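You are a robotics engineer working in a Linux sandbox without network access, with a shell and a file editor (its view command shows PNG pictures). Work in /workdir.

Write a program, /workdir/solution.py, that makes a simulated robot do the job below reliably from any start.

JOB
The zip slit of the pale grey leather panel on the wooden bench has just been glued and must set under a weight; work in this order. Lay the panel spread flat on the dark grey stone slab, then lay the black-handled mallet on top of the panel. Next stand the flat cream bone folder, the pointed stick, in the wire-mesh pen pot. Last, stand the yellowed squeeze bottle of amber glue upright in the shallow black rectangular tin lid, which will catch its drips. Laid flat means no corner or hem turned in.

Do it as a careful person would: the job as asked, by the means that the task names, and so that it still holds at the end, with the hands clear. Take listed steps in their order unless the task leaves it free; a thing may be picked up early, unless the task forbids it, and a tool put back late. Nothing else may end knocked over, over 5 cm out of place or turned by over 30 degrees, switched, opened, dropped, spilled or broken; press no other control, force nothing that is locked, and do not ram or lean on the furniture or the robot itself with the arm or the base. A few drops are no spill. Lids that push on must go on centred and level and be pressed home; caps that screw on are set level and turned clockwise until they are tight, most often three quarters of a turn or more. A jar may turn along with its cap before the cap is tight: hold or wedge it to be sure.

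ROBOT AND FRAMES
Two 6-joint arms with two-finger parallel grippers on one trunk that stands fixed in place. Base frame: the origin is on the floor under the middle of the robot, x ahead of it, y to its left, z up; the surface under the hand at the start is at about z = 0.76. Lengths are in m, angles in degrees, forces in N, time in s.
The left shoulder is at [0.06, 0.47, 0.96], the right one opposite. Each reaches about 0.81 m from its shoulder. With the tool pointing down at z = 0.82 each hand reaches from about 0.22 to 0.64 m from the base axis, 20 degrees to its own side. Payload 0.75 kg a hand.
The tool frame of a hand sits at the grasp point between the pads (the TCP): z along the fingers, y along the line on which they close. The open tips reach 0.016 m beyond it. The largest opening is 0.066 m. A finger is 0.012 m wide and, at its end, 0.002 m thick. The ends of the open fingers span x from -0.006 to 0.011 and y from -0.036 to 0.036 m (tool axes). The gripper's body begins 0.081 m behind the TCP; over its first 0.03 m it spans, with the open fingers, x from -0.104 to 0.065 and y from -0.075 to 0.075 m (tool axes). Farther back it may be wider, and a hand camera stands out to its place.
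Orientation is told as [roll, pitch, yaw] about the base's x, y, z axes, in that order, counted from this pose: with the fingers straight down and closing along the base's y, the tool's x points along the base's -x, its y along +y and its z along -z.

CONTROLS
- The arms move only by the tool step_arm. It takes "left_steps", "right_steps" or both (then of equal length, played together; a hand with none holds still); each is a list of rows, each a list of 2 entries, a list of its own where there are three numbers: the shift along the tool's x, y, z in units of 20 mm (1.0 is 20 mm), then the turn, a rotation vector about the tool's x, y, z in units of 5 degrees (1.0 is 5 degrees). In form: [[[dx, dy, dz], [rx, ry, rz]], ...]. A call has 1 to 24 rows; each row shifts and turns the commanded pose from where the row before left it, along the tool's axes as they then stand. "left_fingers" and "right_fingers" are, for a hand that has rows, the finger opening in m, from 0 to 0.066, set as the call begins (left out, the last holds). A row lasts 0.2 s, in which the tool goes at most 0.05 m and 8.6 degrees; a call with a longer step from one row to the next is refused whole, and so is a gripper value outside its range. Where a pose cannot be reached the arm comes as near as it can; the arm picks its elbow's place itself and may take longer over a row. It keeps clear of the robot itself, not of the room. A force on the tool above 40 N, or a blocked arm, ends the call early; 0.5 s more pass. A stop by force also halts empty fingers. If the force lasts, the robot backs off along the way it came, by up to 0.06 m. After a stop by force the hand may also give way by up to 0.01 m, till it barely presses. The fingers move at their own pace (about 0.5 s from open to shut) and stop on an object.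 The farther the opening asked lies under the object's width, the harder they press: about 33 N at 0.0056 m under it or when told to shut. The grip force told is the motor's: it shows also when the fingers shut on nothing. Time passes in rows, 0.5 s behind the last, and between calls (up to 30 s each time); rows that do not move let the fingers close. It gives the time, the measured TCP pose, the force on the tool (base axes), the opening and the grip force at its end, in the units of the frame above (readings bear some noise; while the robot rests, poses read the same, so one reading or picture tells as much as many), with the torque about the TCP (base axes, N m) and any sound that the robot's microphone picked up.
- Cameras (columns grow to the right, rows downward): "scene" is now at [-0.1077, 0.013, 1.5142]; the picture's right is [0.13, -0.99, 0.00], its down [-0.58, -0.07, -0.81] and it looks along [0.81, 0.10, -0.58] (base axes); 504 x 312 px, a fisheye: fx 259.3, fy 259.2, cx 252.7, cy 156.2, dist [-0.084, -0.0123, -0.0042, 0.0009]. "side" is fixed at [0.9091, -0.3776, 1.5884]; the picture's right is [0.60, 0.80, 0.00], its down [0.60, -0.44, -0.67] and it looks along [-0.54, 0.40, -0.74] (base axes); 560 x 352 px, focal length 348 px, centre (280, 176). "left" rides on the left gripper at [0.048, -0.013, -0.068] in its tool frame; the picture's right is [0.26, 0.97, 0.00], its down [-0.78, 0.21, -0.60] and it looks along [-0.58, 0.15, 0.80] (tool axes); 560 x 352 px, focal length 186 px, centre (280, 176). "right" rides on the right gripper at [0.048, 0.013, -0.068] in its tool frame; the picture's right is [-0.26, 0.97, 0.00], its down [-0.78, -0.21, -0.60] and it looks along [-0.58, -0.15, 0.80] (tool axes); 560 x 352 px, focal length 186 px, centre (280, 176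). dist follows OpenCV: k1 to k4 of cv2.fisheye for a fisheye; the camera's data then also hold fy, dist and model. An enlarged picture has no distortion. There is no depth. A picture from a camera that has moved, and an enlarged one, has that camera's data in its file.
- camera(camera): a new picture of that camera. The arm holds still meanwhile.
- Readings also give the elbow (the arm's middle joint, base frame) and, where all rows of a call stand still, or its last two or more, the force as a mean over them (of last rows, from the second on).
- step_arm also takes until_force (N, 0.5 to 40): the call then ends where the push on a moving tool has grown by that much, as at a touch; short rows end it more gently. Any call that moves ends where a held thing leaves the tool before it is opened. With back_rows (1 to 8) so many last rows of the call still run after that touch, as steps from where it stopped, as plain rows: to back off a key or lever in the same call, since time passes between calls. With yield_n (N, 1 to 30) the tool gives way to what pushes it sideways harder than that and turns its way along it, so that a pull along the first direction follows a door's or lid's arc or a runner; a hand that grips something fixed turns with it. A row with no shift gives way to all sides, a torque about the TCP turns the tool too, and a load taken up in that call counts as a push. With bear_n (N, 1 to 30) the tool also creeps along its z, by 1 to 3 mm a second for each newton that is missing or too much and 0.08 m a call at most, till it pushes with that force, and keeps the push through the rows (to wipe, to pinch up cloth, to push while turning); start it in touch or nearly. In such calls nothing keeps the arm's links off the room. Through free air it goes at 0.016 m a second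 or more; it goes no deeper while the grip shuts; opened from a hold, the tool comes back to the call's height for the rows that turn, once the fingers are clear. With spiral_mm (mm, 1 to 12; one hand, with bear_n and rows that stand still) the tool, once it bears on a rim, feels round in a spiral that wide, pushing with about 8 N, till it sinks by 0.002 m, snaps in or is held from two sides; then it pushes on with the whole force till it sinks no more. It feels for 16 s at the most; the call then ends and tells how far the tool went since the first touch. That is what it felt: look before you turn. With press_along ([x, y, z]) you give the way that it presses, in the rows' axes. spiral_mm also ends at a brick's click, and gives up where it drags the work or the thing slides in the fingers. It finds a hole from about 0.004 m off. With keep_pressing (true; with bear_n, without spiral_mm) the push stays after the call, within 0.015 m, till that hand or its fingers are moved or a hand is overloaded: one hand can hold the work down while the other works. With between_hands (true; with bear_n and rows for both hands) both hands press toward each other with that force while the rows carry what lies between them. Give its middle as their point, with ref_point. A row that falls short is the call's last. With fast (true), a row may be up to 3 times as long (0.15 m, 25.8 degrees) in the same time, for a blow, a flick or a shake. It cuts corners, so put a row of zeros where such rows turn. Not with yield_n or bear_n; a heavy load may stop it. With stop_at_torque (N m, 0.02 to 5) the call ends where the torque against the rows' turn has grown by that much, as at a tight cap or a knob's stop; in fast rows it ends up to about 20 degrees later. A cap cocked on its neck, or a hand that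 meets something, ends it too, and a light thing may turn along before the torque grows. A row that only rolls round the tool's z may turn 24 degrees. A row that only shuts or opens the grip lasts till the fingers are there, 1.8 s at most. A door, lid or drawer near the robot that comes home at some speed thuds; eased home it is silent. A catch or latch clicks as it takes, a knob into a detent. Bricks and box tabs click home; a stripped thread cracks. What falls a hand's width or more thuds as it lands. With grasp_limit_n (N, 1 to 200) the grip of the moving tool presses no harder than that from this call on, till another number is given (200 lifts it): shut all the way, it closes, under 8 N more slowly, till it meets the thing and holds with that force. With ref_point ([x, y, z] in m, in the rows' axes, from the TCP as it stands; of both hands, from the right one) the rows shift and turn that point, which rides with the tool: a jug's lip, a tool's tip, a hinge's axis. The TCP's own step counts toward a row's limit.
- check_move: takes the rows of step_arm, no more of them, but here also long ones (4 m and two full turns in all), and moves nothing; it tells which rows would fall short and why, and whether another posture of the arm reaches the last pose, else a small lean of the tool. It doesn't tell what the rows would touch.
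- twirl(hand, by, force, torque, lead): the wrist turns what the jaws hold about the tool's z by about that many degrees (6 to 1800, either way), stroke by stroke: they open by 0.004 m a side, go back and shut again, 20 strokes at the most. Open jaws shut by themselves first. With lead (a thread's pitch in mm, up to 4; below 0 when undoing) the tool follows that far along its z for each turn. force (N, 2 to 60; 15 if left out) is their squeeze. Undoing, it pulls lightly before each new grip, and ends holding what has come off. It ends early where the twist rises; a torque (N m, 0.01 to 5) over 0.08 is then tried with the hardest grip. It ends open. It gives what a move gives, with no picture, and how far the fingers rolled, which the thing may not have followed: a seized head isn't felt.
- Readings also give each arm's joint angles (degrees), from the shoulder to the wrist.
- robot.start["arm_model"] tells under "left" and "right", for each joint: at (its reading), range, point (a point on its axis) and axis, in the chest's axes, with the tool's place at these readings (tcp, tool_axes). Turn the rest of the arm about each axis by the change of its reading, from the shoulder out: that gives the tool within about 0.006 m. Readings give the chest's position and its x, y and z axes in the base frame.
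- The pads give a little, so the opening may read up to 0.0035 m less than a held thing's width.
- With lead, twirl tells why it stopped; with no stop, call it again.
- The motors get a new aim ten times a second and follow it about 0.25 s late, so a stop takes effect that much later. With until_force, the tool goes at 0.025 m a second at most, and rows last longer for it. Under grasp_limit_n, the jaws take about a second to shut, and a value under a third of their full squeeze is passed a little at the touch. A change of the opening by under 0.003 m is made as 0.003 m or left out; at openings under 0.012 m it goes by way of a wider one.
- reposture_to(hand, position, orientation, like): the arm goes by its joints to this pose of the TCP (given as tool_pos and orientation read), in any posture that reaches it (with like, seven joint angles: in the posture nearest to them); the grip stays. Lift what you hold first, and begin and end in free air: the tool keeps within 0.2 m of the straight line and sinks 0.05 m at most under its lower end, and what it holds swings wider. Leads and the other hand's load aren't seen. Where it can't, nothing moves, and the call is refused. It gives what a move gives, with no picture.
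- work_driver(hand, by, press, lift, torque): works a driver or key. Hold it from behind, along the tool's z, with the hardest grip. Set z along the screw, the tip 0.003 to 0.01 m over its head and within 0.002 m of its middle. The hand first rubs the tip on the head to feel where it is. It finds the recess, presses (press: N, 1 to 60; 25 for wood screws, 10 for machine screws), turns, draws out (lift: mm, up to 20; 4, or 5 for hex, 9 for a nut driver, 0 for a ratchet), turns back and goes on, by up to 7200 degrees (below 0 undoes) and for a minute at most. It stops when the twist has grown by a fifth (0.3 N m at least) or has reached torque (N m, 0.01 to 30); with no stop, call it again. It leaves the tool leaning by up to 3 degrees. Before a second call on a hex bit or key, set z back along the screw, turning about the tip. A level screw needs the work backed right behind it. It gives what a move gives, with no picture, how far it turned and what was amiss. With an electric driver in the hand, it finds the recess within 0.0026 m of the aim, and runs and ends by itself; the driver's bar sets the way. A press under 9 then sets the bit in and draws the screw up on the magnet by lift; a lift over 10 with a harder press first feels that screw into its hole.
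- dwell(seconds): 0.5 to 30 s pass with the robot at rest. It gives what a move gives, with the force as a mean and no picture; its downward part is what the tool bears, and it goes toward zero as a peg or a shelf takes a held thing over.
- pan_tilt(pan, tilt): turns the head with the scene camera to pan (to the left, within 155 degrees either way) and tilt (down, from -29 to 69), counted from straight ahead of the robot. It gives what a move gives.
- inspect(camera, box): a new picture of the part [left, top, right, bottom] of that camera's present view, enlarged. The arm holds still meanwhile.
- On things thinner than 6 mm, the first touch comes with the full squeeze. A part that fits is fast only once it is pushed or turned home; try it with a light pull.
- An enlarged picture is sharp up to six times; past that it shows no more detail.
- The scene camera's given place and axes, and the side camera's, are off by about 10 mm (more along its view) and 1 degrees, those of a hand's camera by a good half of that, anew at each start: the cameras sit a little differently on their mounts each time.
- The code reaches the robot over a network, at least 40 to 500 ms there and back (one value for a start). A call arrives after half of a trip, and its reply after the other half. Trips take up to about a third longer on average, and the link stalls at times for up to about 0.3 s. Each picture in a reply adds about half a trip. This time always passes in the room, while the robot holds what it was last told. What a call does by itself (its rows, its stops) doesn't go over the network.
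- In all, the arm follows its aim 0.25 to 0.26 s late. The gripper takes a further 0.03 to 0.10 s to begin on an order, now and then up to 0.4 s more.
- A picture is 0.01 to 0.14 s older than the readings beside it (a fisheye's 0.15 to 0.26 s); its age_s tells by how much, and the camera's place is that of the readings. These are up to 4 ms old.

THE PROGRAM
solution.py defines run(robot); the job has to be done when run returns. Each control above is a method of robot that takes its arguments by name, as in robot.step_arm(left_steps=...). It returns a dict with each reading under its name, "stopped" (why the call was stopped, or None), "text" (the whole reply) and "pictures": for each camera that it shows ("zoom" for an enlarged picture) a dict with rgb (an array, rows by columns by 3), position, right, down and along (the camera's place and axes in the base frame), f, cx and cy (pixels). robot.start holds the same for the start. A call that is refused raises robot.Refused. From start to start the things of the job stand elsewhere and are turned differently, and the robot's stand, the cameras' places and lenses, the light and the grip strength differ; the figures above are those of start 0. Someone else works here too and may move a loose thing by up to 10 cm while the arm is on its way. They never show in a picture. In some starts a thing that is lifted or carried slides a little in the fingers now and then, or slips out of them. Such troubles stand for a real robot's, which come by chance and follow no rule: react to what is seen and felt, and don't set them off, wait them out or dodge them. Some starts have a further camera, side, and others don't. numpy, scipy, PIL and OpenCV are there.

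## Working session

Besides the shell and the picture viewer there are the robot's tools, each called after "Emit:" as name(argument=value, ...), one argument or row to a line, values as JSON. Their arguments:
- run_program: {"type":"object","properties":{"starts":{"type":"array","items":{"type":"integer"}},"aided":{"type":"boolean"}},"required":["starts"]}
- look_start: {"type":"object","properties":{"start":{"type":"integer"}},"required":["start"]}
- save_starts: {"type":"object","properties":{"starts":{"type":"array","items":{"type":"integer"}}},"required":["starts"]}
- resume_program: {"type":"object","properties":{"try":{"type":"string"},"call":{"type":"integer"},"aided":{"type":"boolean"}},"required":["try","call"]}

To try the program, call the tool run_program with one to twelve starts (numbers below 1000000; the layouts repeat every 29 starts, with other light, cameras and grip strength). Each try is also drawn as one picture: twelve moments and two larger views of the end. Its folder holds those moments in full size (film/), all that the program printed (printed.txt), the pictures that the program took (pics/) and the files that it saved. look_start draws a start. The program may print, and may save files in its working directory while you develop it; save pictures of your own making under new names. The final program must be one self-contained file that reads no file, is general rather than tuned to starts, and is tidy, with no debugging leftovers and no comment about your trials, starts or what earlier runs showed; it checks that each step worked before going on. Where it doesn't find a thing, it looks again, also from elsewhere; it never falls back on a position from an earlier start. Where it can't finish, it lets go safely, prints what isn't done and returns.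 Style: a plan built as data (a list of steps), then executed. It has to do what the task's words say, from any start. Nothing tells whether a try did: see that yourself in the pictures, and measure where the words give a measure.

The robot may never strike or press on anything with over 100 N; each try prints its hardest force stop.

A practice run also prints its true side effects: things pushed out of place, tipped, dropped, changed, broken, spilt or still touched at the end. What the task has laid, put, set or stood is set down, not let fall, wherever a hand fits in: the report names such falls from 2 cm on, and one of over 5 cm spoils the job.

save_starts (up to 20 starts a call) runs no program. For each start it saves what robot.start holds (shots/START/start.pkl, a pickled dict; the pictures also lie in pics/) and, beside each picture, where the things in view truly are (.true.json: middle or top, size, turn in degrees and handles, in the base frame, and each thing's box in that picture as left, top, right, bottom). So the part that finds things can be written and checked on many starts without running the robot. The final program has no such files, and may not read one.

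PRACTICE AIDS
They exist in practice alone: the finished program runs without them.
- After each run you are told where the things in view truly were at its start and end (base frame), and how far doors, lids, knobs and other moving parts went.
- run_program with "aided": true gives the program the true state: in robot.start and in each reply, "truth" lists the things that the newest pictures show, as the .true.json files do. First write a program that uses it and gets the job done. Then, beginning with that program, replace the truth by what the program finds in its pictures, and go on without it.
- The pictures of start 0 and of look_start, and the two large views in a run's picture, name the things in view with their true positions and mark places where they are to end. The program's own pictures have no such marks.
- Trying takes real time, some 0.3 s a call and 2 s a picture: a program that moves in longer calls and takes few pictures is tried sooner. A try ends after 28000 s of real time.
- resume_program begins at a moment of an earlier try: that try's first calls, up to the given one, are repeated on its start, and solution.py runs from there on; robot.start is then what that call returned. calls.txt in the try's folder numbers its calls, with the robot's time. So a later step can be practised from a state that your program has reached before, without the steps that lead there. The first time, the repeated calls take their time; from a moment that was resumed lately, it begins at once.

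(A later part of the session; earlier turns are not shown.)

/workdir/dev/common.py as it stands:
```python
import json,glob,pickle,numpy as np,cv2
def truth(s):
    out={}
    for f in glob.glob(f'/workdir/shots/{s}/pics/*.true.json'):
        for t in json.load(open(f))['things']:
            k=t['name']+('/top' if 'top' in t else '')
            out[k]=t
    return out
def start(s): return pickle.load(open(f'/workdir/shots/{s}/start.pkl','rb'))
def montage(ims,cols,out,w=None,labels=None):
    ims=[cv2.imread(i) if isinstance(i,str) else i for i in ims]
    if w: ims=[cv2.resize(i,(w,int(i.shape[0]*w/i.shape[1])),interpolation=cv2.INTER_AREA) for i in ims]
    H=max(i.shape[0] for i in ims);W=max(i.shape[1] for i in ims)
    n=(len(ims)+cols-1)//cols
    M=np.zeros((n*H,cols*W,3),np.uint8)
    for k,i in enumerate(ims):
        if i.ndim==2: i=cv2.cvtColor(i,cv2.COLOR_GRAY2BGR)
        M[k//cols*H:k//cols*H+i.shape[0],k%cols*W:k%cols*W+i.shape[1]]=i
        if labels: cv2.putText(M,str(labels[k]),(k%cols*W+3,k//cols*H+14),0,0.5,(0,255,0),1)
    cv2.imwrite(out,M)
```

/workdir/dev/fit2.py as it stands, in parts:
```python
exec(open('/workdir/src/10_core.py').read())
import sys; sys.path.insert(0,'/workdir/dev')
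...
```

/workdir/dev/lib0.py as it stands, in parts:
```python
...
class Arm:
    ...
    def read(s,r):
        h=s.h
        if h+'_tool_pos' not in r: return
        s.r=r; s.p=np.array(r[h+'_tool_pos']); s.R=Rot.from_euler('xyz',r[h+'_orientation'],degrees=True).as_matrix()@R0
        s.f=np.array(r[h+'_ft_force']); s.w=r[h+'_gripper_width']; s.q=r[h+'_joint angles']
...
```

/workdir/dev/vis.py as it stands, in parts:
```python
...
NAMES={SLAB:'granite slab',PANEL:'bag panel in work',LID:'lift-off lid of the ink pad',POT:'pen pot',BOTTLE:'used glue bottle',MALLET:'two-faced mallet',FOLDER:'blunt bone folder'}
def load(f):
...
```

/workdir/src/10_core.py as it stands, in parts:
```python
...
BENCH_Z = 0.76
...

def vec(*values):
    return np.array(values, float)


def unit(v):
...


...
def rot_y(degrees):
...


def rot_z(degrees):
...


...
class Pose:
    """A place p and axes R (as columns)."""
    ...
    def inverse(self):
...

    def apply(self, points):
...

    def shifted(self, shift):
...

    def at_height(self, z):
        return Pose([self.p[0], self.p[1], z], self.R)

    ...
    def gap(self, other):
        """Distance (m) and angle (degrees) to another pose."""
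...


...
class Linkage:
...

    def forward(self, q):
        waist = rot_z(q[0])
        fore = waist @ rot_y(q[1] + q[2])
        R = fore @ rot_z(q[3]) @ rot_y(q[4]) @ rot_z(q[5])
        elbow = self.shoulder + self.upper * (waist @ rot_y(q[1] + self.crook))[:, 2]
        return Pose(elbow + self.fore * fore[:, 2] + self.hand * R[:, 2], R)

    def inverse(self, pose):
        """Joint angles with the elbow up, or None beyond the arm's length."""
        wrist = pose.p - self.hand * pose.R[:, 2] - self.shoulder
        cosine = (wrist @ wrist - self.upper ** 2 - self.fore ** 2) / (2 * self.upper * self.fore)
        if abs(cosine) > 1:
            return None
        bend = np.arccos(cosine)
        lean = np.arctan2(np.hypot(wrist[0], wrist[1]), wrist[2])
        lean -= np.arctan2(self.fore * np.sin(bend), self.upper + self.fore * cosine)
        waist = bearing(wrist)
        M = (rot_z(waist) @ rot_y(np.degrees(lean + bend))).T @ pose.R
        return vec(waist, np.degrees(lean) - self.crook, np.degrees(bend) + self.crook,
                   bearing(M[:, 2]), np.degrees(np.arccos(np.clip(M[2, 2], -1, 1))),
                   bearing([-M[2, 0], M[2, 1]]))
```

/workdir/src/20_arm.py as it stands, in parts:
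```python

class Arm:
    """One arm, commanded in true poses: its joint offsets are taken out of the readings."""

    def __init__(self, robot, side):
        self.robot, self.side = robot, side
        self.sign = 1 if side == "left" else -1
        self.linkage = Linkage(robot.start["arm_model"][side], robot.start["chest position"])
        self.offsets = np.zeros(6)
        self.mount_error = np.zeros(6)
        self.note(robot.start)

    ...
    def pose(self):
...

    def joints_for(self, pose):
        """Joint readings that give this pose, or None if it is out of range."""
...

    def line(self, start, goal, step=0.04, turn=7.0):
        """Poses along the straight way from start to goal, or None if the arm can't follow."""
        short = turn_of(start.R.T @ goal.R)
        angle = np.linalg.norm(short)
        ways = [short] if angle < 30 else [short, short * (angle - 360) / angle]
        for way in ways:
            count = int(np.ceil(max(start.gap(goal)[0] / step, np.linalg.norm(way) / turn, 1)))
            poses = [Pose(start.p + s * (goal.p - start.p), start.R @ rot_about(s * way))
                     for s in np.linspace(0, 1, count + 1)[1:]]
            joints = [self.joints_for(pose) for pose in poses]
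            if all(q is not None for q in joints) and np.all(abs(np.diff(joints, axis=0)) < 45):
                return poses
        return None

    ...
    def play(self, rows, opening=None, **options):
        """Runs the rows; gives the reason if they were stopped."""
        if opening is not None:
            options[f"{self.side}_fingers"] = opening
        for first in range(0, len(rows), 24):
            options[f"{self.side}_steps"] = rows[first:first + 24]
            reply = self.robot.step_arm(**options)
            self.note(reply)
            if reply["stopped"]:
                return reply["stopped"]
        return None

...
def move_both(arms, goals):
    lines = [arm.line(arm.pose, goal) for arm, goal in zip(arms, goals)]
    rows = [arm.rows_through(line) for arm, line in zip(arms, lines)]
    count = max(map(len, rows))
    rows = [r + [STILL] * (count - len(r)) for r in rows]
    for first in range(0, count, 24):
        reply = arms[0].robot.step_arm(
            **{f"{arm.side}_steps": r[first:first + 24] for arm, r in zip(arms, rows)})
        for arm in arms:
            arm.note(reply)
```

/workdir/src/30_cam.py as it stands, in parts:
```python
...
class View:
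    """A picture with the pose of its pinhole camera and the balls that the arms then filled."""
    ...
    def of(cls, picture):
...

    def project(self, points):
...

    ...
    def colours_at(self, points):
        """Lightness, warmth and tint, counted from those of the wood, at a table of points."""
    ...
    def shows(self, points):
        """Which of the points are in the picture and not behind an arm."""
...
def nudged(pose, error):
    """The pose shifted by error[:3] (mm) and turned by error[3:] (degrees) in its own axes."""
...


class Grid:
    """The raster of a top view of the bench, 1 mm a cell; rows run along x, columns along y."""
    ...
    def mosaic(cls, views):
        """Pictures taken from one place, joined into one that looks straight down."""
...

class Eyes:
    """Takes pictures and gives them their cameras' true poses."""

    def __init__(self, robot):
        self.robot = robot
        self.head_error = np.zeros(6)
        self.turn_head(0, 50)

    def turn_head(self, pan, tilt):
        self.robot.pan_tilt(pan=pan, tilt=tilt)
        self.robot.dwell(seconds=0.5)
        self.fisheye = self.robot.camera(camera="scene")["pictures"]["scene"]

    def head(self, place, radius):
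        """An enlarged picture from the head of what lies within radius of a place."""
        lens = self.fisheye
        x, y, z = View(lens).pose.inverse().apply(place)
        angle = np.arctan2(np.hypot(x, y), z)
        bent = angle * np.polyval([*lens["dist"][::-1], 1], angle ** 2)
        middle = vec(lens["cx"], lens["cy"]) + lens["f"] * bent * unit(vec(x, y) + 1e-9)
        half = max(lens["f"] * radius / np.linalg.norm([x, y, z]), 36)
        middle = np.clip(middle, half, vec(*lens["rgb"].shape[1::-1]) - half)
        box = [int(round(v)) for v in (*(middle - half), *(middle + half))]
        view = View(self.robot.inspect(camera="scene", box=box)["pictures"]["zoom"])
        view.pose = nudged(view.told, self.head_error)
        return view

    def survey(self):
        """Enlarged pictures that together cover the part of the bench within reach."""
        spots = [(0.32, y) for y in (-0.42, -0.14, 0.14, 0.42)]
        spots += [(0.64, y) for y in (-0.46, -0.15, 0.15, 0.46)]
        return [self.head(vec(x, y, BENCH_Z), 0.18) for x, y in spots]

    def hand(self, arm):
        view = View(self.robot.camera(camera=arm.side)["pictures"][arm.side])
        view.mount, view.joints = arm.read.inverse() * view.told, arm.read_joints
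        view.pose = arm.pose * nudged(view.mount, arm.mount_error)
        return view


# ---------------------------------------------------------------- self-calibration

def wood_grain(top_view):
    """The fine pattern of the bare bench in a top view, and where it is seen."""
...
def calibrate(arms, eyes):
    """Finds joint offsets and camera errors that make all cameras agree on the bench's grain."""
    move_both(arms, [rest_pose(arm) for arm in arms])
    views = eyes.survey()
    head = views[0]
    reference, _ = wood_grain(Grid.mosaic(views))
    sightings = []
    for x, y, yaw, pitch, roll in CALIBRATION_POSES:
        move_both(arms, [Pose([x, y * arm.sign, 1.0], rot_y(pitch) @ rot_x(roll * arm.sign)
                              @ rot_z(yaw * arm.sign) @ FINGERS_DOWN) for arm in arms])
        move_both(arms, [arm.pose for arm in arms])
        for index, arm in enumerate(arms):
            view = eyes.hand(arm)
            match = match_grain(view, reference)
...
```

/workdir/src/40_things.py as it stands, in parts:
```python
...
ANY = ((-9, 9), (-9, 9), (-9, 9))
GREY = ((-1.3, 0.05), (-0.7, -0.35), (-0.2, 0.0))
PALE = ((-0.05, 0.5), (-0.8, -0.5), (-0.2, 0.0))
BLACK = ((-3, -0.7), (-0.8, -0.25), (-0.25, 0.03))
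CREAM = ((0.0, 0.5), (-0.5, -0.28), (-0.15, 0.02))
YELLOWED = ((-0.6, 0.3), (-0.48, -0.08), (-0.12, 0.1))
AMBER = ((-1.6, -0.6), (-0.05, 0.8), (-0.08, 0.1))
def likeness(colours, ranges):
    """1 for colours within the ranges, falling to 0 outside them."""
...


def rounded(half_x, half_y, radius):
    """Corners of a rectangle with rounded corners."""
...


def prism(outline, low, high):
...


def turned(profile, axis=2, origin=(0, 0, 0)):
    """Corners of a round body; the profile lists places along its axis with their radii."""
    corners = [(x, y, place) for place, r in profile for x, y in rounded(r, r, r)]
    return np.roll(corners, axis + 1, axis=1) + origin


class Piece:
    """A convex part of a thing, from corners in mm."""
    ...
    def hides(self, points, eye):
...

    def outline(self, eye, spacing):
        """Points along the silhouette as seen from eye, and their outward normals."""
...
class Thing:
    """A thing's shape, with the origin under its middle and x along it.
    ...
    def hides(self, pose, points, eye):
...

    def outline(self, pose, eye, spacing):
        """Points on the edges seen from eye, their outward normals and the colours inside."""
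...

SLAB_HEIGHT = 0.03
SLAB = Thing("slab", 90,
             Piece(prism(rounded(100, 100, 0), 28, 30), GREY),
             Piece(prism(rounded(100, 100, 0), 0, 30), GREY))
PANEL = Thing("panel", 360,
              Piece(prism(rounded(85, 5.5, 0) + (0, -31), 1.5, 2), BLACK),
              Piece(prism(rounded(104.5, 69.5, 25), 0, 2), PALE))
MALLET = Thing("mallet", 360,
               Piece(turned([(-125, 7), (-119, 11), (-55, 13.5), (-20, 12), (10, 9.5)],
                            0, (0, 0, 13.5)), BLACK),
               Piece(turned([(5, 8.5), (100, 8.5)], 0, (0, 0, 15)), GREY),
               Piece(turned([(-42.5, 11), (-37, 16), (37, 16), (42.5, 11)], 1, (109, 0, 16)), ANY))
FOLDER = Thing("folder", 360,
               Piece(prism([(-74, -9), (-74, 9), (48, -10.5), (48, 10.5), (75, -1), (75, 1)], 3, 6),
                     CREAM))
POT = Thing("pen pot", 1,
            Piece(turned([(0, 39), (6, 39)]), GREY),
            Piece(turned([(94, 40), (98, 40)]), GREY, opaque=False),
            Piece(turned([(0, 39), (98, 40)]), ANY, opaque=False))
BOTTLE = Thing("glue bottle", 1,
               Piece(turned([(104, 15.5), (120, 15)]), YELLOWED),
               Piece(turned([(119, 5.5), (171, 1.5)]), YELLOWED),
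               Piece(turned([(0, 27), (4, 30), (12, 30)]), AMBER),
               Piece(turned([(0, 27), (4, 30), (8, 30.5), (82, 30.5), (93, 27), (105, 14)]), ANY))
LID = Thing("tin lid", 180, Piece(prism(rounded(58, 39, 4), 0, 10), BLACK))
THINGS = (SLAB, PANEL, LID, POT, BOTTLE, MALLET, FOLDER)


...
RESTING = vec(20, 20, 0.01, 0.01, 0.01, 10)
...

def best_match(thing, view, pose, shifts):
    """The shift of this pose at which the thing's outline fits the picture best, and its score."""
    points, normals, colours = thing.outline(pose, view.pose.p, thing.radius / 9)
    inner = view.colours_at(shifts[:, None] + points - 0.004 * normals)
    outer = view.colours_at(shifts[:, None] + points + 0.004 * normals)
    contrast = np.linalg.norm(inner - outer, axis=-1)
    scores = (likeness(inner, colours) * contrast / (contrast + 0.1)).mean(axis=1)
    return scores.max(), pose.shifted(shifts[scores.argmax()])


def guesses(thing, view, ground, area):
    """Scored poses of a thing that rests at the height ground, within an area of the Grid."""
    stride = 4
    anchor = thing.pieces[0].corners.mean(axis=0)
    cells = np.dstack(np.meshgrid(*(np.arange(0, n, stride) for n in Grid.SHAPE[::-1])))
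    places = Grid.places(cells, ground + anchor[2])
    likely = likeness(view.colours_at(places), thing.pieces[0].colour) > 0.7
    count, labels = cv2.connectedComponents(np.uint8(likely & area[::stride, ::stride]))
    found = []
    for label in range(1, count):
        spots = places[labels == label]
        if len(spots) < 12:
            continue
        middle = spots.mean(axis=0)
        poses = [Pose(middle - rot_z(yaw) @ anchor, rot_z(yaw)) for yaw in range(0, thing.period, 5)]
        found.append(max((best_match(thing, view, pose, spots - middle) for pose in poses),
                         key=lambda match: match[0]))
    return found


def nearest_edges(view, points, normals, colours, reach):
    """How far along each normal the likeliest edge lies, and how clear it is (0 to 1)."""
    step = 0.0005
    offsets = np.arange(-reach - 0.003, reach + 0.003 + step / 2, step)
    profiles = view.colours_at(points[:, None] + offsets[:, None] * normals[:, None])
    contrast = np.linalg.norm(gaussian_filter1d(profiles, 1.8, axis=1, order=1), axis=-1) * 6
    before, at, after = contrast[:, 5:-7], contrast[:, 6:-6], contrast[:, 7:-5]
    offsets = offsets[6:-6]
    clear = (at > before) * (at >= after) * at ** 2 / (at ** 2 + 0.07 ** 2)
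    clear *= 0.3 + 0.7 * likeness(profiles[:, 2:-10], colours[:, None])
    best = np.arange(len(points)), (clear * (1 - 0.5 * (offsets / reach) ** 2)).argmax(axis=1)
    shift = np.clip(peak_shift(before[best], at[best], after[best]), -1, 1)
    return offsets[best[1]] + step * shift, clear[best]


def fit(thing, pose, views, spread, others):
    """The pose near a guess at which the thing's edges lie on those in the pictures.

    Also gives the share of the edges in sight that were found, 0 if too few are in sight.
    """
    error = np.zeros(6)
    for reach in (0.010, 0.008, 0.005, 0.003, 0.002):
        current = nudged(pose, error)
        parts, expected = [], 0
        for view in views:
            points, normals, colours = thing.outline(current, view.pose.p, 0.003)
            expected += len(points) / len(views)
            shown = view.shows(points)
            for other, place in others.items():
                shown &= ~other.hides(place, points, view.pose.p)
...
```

View /workdir/dev/v.png

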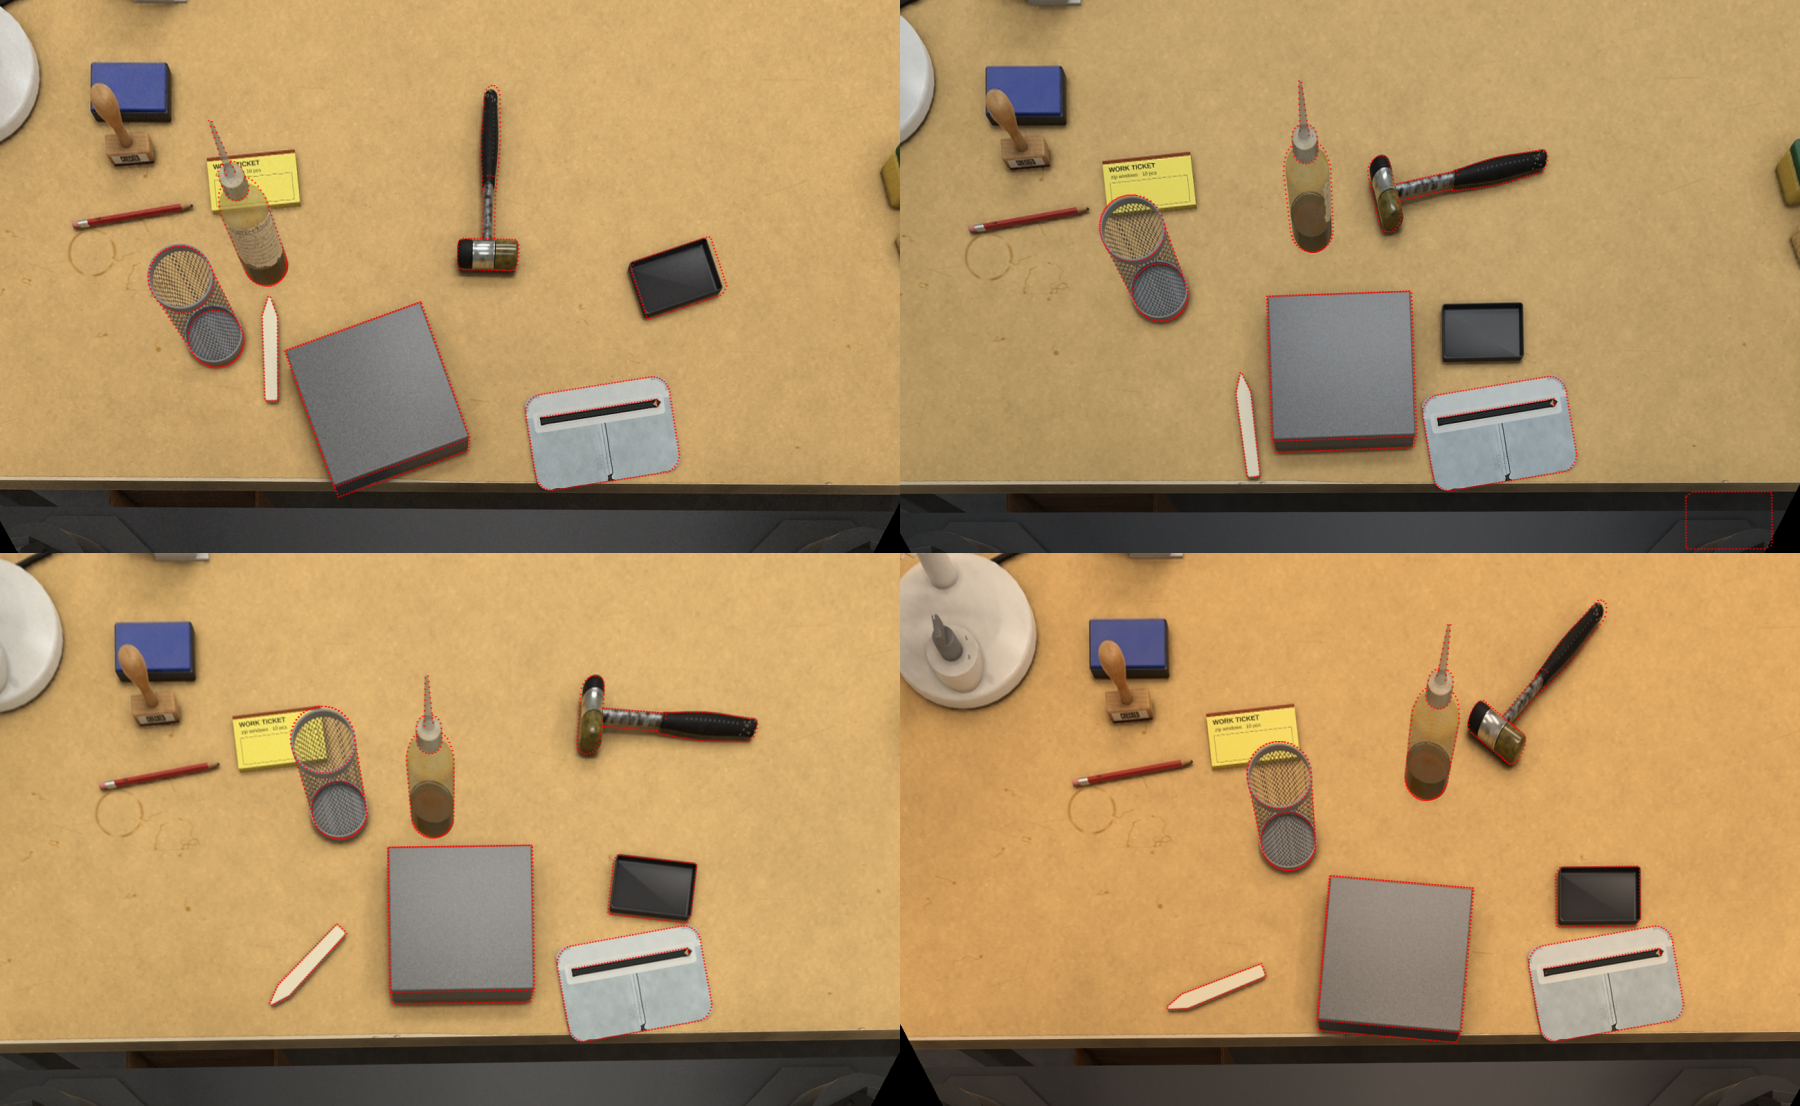

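```bash
cd /workdir && cat > dev/vis2.py <<'E'
from vis import *
def detail(v,t,P,size=440,others={}):
    pts,n,c=t.outline(P,v.pose.p,0.003); sh=v.shows(pts)
    for o,pl in others.items(): sh&=~o.hides(pl,pts,v.pose.p)
    off,cl=nearest_edges(v,pts,n,c,0.002)
    u=v.project(pts); H,W=v.rgb.shape[:2]; uc=np.clip(u,0,[W,H]); m=(uc.min(0)+uc.max(0))/2; k=size/((uc.max(0)-uc.min(0)).max()*1.15+10)
    A=np.array([[k,0,size/2-k*m[0]],[0,k,size/2-k*m[1]]])
    im=cv2.warpAffine((255*(np.clip(v.rgb,0,255)/255)**0.7)[:,:,::-1].astype(np.uint8),A,(size,size),flags=cv2.INTER_CUBIC)
    for q,w,s in zip(u,cl,sh): cv2.circle(im,tuple(int(round(x*16)) for x in np.clip(A@[*q,1],-999,9999)),14,((0,255,0) if w>.4 else (0,0,255)) if s else (255,0,0),-1,cv2.LINE_AA,4)
    return im
if __name__=='__main__':
  ims=[]
  for run in sys.argv[1:]:
    s=int(run.split('start')[1]); x=np.load(glob.glob(f'{run}/*.npy')[0]); T=truth(s)
    vs=[load(f) for f in sorted(glob.glob(f'{run}/pics/*zoom.png'))[:8]]
    for v in vs: v.pose=nudged(v.told,x[:6])
    M=Grid.mosaic(vs)
    for t in (LID,MALLET,BOTTLE,SLAB):
        tr=T[NAMES[t]]; P,sup=fit(t,Pose([*tr['centre'][:2],.76],rot_z(tr['yaw']+90*(t is MALLET))),[M],RESTING,{}); ims.append(detail(M,t,P,400)); print(s,t.name,round(sup,2),1000*(P.p-tr['centre'])[:2])
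  montage(ims,4,'dev/v.png')
E
python3 dev/vis2.py runs/008_start17 runs/009_start14 runs/009_start25
```

```text
17 tin lid 0.63 [ 0.4 -8.5]
17 mallet 0.69 [ 0.2 -3.9]
17 glue bottle 0.98 [ 4.3 -2.3]
17 slab 0.96 [ 0.5 -1.8]
14 tin lid 0.71 [-1.5  2.8]
14 mallet 0.61 [-2.6  2.5]
14 glue bottle 0.79 [-0.7  3. ]
14 slab 0.79 [-2.4  1.8]
25 tin lid 0.74 [3.2 5.7]
25 mallet 0.57 [1.2 9.1]
25 glue bottle 0.95 [1.  6.4]
25 slab 0.89 [-1.3  4. ]
```

View /workdir/dev/v.png

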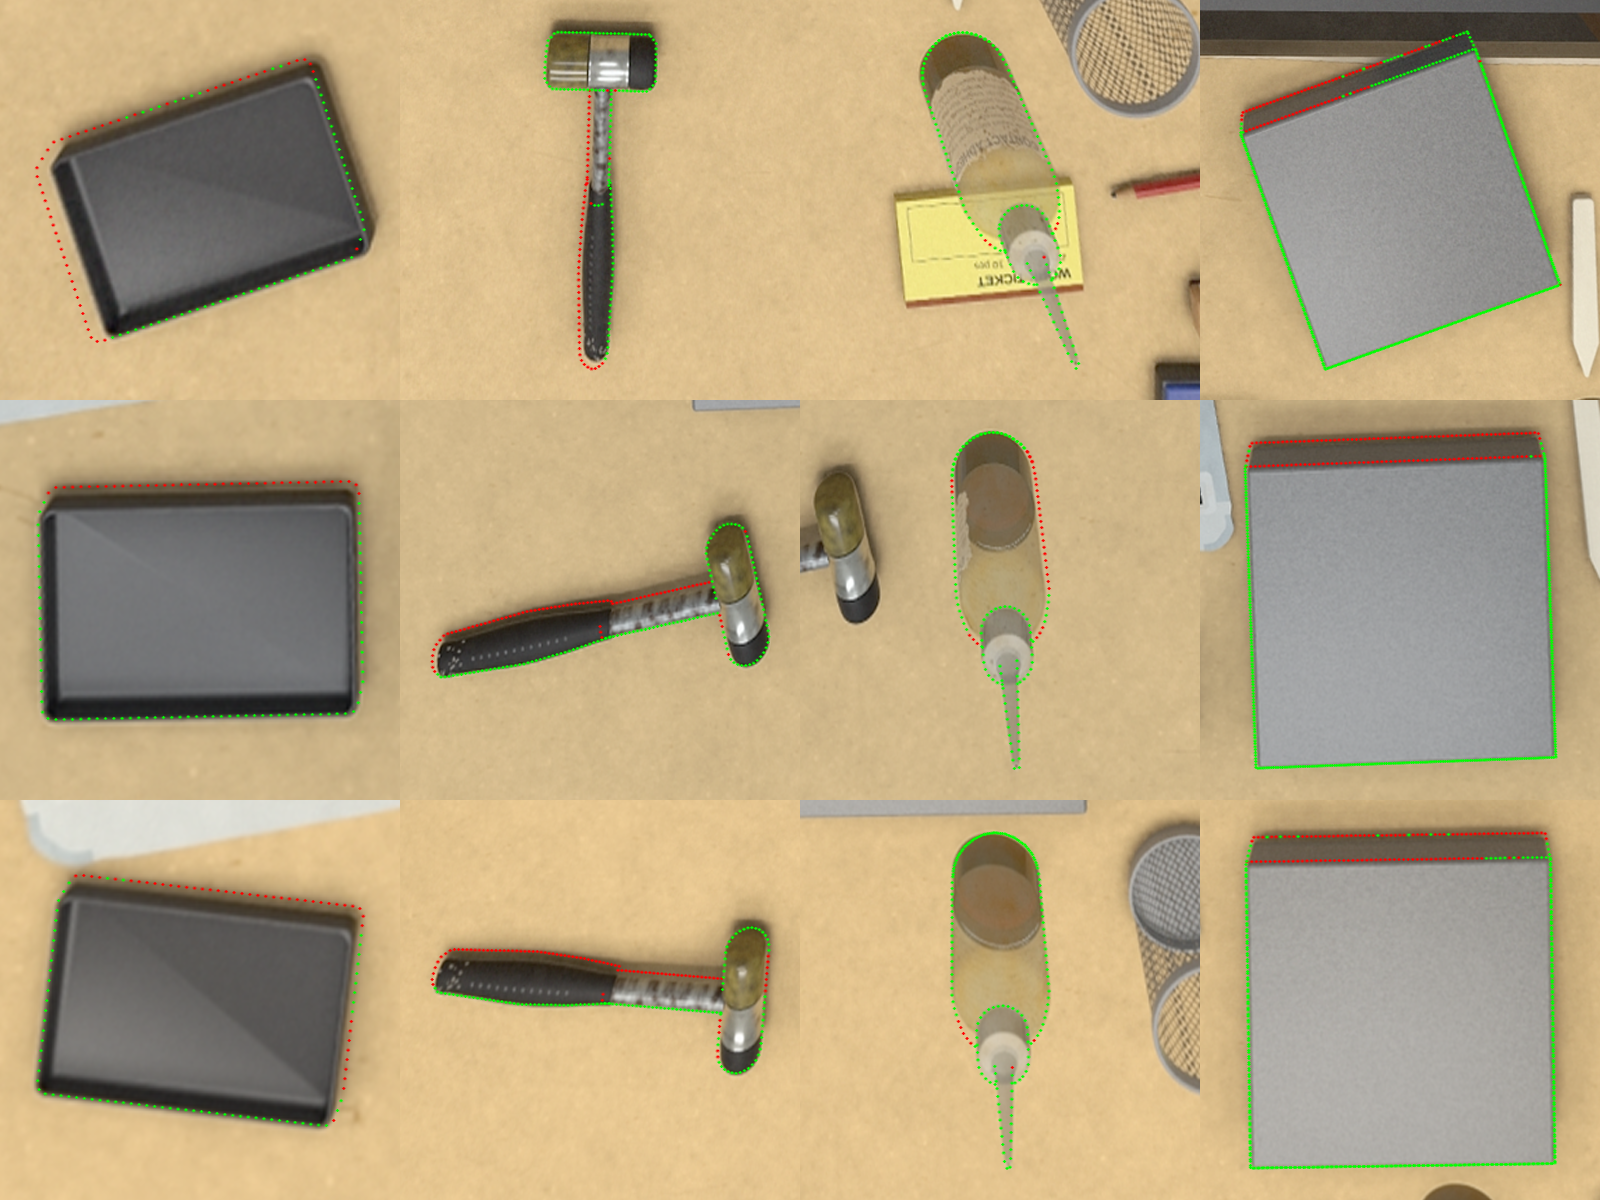

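```bash
cd /workdir && python3 - <<'E'
s=open('/workdir/src/40_things.py').read()
old=s[s.index("def best_match"):s.index("def guesses")]
new='''def best_match(thing, views, poses, shifts, slack):
    """The score and the pose at which the outline fits best, of all poses with all shifts."""
    matches = []
    for pose in poses:
        scores = []
        for view in views:
            points, normals, colours = thing.outline(pose, view.pose.p, thing.radius / 9)
            inner, outer = (view.colours_at(shifts[:, None] + points + side * normals)
                            for side in (-slack, slack))
            contrast = np.linalg.norm(inner - outer, axis=-1)
            score = likeness(inner, colours) * (1 - 0.4 * likeness(outer, colours))
            scores.append(score * contrast / (contrast + 0.1) * view.shows(points))
        totals = np.hstack(scores).mean(axis=1)
        matches.append((totals.max(), pose.shifted(shifts[totals.argmax()])))
    return max(matches, key=first)


'''
s=s.replace(old,new)
s=s.replace('''        found.append(max((best_match(thing, view, pose, spots - middle) for pose in poses),
                         key=lambda match: match[0]))
''','''        found.append(best_match(thing, [view], poses, spots - middle, 0.004))
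''')
s=s.replace('''    best = np.arange(len(points)), (clear * (1 - 0.5 * (offsets / reach) ** 2)).argmax(axis=1)
''','''    merit = clear * (1 - 0.5 * likeness(profiles[:, 10:-2], colours[:, None]))
    best = np.arange(len(points)), (merit * (1 - 0.5 * (offsets / reach) ** 2)).argmax(axis=1)
''')
s=s.replace("for reach in (0.010, 0.008, 0.005, 0.003, 0.002):","for reach in (0.007, 0.005, 0.003, 0.0025):")
s=s.replace("BLACK = ((-3, -0.7)","BLACK = ((-3, -0.45)")
open('/workdir/src/40_things.py','w').write(s)
s=open('/workdir/src/10_core.py').read()
s=s.replace("def vec(*values):","def first(pair):\n    return pair[0]\n\n\ndef vec(*values):")
open('/workdir/src/10_core.py','w').write(s)
s=open('/workdir/src/20_arm.py').read()
s=s.replace("first in range","at in range").replace("first:first + 24","at:at + 24")
open('/workdir/src/20_arm.py','w').write(s)
E
cat > dev/shape.py <<'E'
from vis2 import *
from scipy.optimize import minimize
D=[]
for run in ['006_start11','008_start17','009_start14','009_start25','009_start4']:
    run='runs/'+run; s=int(run.split('start')[1]); x=np.load(glob.glob(f'{run}/*.npy')[0]); T=truth(s)
    vs=[load(f) for f in sorted(glob.glob(f'{run}/pics/*zoom.png'))[:8]]
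    for v in vs: v.pose=nudged(v.told,x[:6])
    D.append((Grid.mosaic(vs),T))
def lid(p): return Thing('l',180,Piece(prism(rounded(p[0],p[1],3),0,p[2]),BLACK))
def slab(p): return Thing('s',90,Piece(prism(rounded(p[0],p[0],0),29,30),GREY),Piece(prism(rounded(p[1],p[1],0),p[2],p[3]),GREY))
def mallet(p): return Thing('m',360,Piece(turned([(p[0],p[1]-4),(p[0]+5,p[1]),(-55,p[2]),(-20,p[3]),(p[13],p[4])],0)*(1,1,p[5]/10)+(0,0,p[6]),BLACK),Piece(turned([(5,p[7]),(100,p[7])],0)*(1,1,p[8]/10)+(0,0,p[9]),GREY),Piece(turned([(-p[10],p[11]-5),(5-p[10],p[11]),(p[10]-5,p[11]),(p[10],p[11]-5)],1,(109,p[12],16)),ANY))
def pot(p): return Thing('p',1,Piece(turned([(0,p[0]),(p[1],p[0])]),GREY),Piece(turned([(p[2],p[3]),(p[4],p[3])]),GREY,False))
def bottle(p): return Thing('b',1,Piece(turned([(p[0],p[1]),(p[2],p[1])]),YELLOWED),Piece(turned([(119,p[3]),(171,1.5)]),YELLOWED),Piece(turned([(0,p[4]-3),(4,p[4]),(82,p[5]),(93,p[6]),(105,14)]),ANY))
for base,mk,p in ((LID,lid,[56,37,10]),(SLAB,slab,[98,99,1,29]),(MALLET,mallet,[-123,10.5,13,11.5,9,7.5,12,8,7.5,14,42.5,16,0,10]),(POT,pot,[39,6,92,40,98]),(BOTTLE,bottle,[104,15.5,120,5.5,30,30,27])):
    p0=p=np.array(p,float); P=[Pose([*T[NAMES[base]]['centre'][:2],.76],rot_z(T[NAMES[base]]['yaw']+90*(base is MALLET))) for M,T in D]
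    for it in range(4):
        t=mk(p); r=[fit(t,q,[M],RESTING,{}) for q,(M,T) in zip(P,D)]; P=[a for a,b in r]
        def cost(p):
            t=mk(p); c=[]
            for q,(M,T) in zip(P,D):
                o,cl=nearest_edges(M,*t.outline(q,M.pose.p,0.003),0.003); c.append(np.where(cl>.4,np.minimum(abs(o)*1000,2),2).mean())
            return np.mean(c)+0.002*np.sum((p-p0)**2)
        c0=cost(p)
        for i in range(len(p)):
            for d in (-1,1,-.5,.5):
                q=p.copy(); q[i]+=d; c=cost(q)
                if c<c0: p,c0=q,c
    print(base.name,p,round(c0,2),[round(b,2) for a,b in r],[1000*(q.p-T[NAMES[base]]['centre'])[:2] for q,(M,T) in zip(P,D)])
E
time python3 dev/shape.py
```

```text
tin lid [55.5 37.5  9.5] 0.62 [1.0, 0.92, 0.92, 0.97, 0.98] [array([ 5.2, -3.2]), array([ 1. , -4.7]), array([0.4, 2.2]), array([4.8, 4. ]), array([ 4.3, -0.7])]
slab [99.  99.5  2.5 29. ] 0.26 [1.0, 0.99, 0.99, 0.98, 1.0] [array([ 1. , -2.5]), array([ 1.3, -1.5]), array([-1.2,  2.1]), array([-0.3,  4. ]), array([ 0.4, -0.3])]
mallet [-124.     8.5   12.5   10.5    9.     7.5   13.     7.     6.5   15.    41.5   15.     0.5    9.5] 0.65 [0.97, 0.98, 0.95, 0.93, 0.97] [array([ 2.2, -0.6]), array([ 0.6, -2.4]), array([1.3, 3.9]), array([6. , 8.6]), array([3.2, 5.1])]
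pen pot [38.   6.  92.  40.  94.5] 0.81 [0.99, 1.0, 0.99, 0.99, 0.99] [array([ 5.5, -0.1]), array([ 6.9, -0.1]), array([2.5, 3.6]), array([2.3, 7.9]), array([3.9, 2.1])]
glue bottle [103.5  15.5 118.    6.   30.5  32.   24.5] 0.73 [1.0, 1.0, 0.78, 1.0, 1.0] [array([ 3.6, -2. ]), array([ 4.3, -2.2]), array([-0.1,  3.1]), array([1.6, 6.6]), array([3.7, 1.9])]
real	0m13.430s
user	0m13.726s
sys	0m0.234s
```

```bash
cd /workdir && python3 - <<'E'
import pickle
s=pickle.load(open('shots/0/start.pkl','rb'))
print(s['arm_model']['left']['range'],s['arm_model']['right']['range'])
s=open('/workdir/src/40_things.py').read()
old=s[s.index("SLAB_HEIGHT = 0.03"):s.index("THINGS = ")]
new='''SLAB = Thing("slab", 90,
             Piece(prism(rounded(99, 99, 0), 28.5, 29.5), GREY),
             Piece(prism(rounded(99.5, 99.5, 0), 1, 28.5), GREY))
PANEL = Thing("panel", 360,
              Piece(prism(rounded(85, 5.5, 0) + (0, -31), 1.5, 2), BLACK),
              Piece(prism(rounded(104.5, 69.5, 25), 0, 2), PALE))
MALLET = Thing("mallet", 360,
               Piece(turned([(-124, 4.5), (-119, 8.5), (-55, 12.5), (-20, 10.5), (9.5, 9)], 0)
                     * (1, 1, 0.75) + (0, 0, 13), BLACK),
               Piece(turned([(5, 7), (100, 7)], 0) * (1, 1, 0.7) + (0, 0, 15), GREY),
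               Piece(turned([(-42, 10), (-37, 15), (37, 15), (42, 10)], 1) + (109, 0, 16), ANY))
FOLDER = Thing("folder", 360,
               Piece(prism([(-74, -9), (-74, 9), (48, -10.5), (48, 10.5), (75, -1), (75, 1)], 3, 6),
                     CREAM))
POT = Thing("pen pot", 1,
            Piece(turned([(0, 38.5), (6, 38.5)]), GREY),
            Piece(turned([(93, 40), (96, 40)]), GREY, opaque=False),
            Piece(turned([(0, 38.5), (96, 40)]), ANY, opaque=False))
BOTTLE = Thing("glue bottle", 1,
               Piece(turned([(103.5, 15.5), (118.5, 15.5)]), YELLOWED),
               Piece(turned([(118, 6), (171, 1.5)]), YELLOWED),
               Piece(turned([(0, 27.5), (4, 30.5), (12, 30.5)]), AMBER),
               Piece(turned([(0, 27.5), (4, 30.5), (82, 31), (93, 25), (105, 14)]), ANY))
LID = Thing("tin lid", 180, Piece(prism(rounded(56, 37.5, 3), 0, 9.5), BLACK))
'''
s=s.replace(old,new)
s=s.replace("def turned(profile, axis=2, origin=(0, 0, 0)):","def turned(profile, axis=2):").replace("axis=1) + origin","axis=1)")
s=s.replace("THINGS = (SLAB, PANEL, LID, POT, BOTTLE, MALLET, FOLDER)\n","""THINGS = (SLAB, PANEL, POT, LID, BOTTLE, MALLET, FOLDER)

SLAB_TOP = BENCH_Z + 0.03
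FLOOR_THICKNESS = 0.004
PANEL_THICKNESS = 0.002
MALLET_BALANCE = vec(0.055, 0, 0.015)
FOLDER_HALF = 0.0745
""")
s=s.replace('''def guesses(thing, view, ground, area):
    """Scored poses of a thing that rests at the height ground, within an area of the Grid."""''','''def guesses(thing, view, area):
    """Scored poses at which a thing may rest within an area of the Grid."""''').replace("ground + anchor[2]","BENCH_Z + anchor[2]")
open('/workdir/src/40_things.py','w').write(s)

s=open('/workdir/src/20_arm.py').read()
s=s.replace('''

class Arm:''','''XXX''') if False else s
s='''

def rod(start, end, count):
    """A row of balls between two, each given as x, y, z and radius in mm."""
    return np.linspace(start, end, count) / 1000


# Half a finger, from the face of its pad, and the gripper's body, in the tool's axes
FINGER_BALLS = np.vstack([rod((2, 3, 11, 4), (7, 8, -14, 8), 5),
                          rod((8, 9.5, -20, 9.5), (18, 13, -66, 13), 6)])
BODY_BALLS = np.vstack([rod((-22, -58, -90, 18), (-22, 58, -90, 18), 8),
                        rod((12, -58, -90, 18), (12, 58, -90, 18), 8),
                        rod((52, -13, -84, 16), (52, 13, -84, 16), 3),
                        rod((-92, 0, -118, 32), (-45, 0, -118, 32), 3),
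                        rod((0, 0, -120, 40), (0, 0, -200, 40), 4)])
'''+s
s=s.replace('''    def line(self,''','''    def balls(self, pose, opening):
        """Balls (x, y, z, radius) that fill the fingers, the hand and the arm at this pose."""
        finger = FINGER_BALLS + (0, opening / 2, 0, 0)
        hand = np.vstack([finger * (x, y, 1, 1) for x in (-1, 1) for y in (-1, 1)] + [BODY_BALLS])
        hand[:, :3] = pose.apply(hand[:, :3])
        q = self.linkage.inverse(pose)
        if q is None:
            return hand
        elbow, shoulder = vec(*self.linkage.elbow(q), 0.05), vec(*self.linkage.shoulder, 0.05)
        return np.vstack([hand, np.linspace(hand[-1], elbow, 8), np.linspace(elbow, shoulder, 8)])

    def swing(self, start, goal):
        """Poses from start to goal with all joints turning evenly, or None if out of range."""
        if self.joints_for(goal) is None:
            return None
        ends = [self.linkage.inverse(pose) for pose in (start, goal)]
        samples = [self.linkage.forward(q) for q in np.linspace(*ends, 9)]
        gaps = np.array([a.gap(b) for a, b in zip(samples, samples[1:])]) / (0.04, 7)
        count = int(8 * gaps.max()) + 1
        return [self.linkage.forward(q) for q in np.linspace(*ends, count + 1)[1:]]

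    def line(self,''')
s=s.replace("lines = [arm.line(arm.pose, goal) for arm, goal in zip(arms, goals)]","lines = [arm.line(arm.pose, goal) or arm.swing(arm.pose, goal) or []\n             for arm, goal in zip(arms, goals)]")
open('/workdir/src/20_arm.py','w').write(s)

s=open('/workdir/src/10_core.py').read()
old=s[s.index("    def forward(self, q):"):s.index("    def inverse(self, pose):")]
s=s.replace(old,'''    def elbow(self, q):
        return self.shoulder + self.upper * (rot_z(q[0]) @ rot_y(q[1] + self.crook))[:, 2]

    def forward(self, q):
        fore = rot_z(q[0]) @ rot_y(q[1] + q[2])
        R = fore @ rot_z(q[3]) @ rot_y(q[4]) @ rot_z(q[5])
        return Pose(self.elbow(q) + self.fore * fore[:, 2] + self.hand * R[:, 2], R)

''')
s=s.replace('''    def at_height(self''','''    def backed(self, distance):
        return self.shifted(-distance * self.R[:, 2])

    def at_height(self''')
open('/workdir/src/10_core.py','w').write(s)

s=open('/workdir/src/30_cam.py').read()
old=s[s.index("class Eyes"):s.index("# ---------------------------------------------------------------- self-cal")]
new='''class Eyes:
    """Takes pictures and gives them their cameras' true poses."""

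    def __init__(self, robot, arms):
        self.robot, self.arms = robot, arms
        self.head_error = np.zeros(6)
        robot.pan_tilt(pan=0, tilt=50)
        robot.dwell(seconds=0.5)
        self.fisheye = robot.camera(camera="scene")["pictures"]["scene"]

    def view_of(self, picture):
        view = View.of(picture)
        view.arm_balls = np.vstack([arm.balls(arm.pose, arm.opening) for arm in self.arms])
        return view

    def head(self, place, radius):
        """An enlarged picture from the head of what lies within radius of a place."""
        lens = self.fisheye
        x, y, z = View.of(lens).pose.inverse().apply(place)
        angle = np.arctan2(np.hypot(x, y), z)
        bent = angle * np.polyval([*lens["dist"][::-1], 1], angle ** 2)
        middle = vec(lens["cx"], lens["cy"]) + lens["f"] * bent * unit(vec(x, y) + 1e-9)
        half = max(lens["f"] * radius / np.linalg.norm([x, y, z]), 36)
        middle = np.clip(middle, half, vec(*lens["rgb"].shape[1::-1]) - half)
        box = [int(round(v)) for v in (*(middle - half), *(middle + half))]
        view = self.view_of(self.robot.inspect(camera="scene", box=box)["pictures"]["zoom"])
        view.pose = nudged(view.told, self.head_error)
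        return view

    def survey(self):
        """Enlarged pictures that together cover the part of the bench within reach."""
        spots = [(0.32, y) for y in (-0.42, -0.14, 0.14, 0.42)]
        spots += [(0.64, y) for y in (-0.46, -0.15, 0.15, 0.46)]
        return [self.head(vec(x, y, BENCH_Z), 0.18) for x, y in spots]

    def hand(self, arm):
        view = self.view_of(self.robot.camera(camera=arm.side)["pictures"][arm.side])
        view.mount, view.joints = arm.read.inverse() * view.told, arm.read_joints
        view.pose = arm.pose * nudged(view.mount, arm.mount_error)
        return view


'''
s=s.replace(old,new).replace("wood_grain(Grid.mosaic(views))","wood_grain(Grid.mosaic(views).rgb)")
open('/workdir/src/30_cam.py','w').write(s)
E
grep -h "two-faced" runs/011_start25/printed.txt | cut -c1-250; grep -h "shut\|^up" runs/011_start25/printed.txt | cut -c1-150
```

```text
[[-175.0, 175.0], [-104.0, 70.0], [0.0, 0.0], [2.0, 178.0], [-175.0, 175.0], [-105.0, 126.0], [-175.0, 175.0]] [[-175.0, 175.0], [-104.0, 70.0], [0.0, 0.0], [2.0, 178.0], [-175.0, 175.0], [-105.0, 126.0], [-175.0, 175.0]]
0.02 {'name': 'two-faced mallet', 'centre': [0.677, -0.321, 0.836], 'size': [0.085, 0.25, 0.032], 'yaw': -17.0, 'tilt': 32, 'foot_top_z': [0.753, 0.92]}
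shut r 16.2 [ 0.6867 -0.2977  0.7824] [-21.7   0.3  86.2] F [-10.   -3.4   4.8] w 0.0171 32.5  []
up r 18.4 [ 0.6798 -0.2999  0.8403] [-18.5   1.4  85.9] F [  0.6   1.4 -10.7] w 0.0171 32.5  []
    a.move(g.at_height(0.87),opening=0.04); a.move(g.at_height(0.82)); a.move(g.at_height(0.80),step=.01); a.move(g,step=.005); a.fingers(0); show(a,'
```

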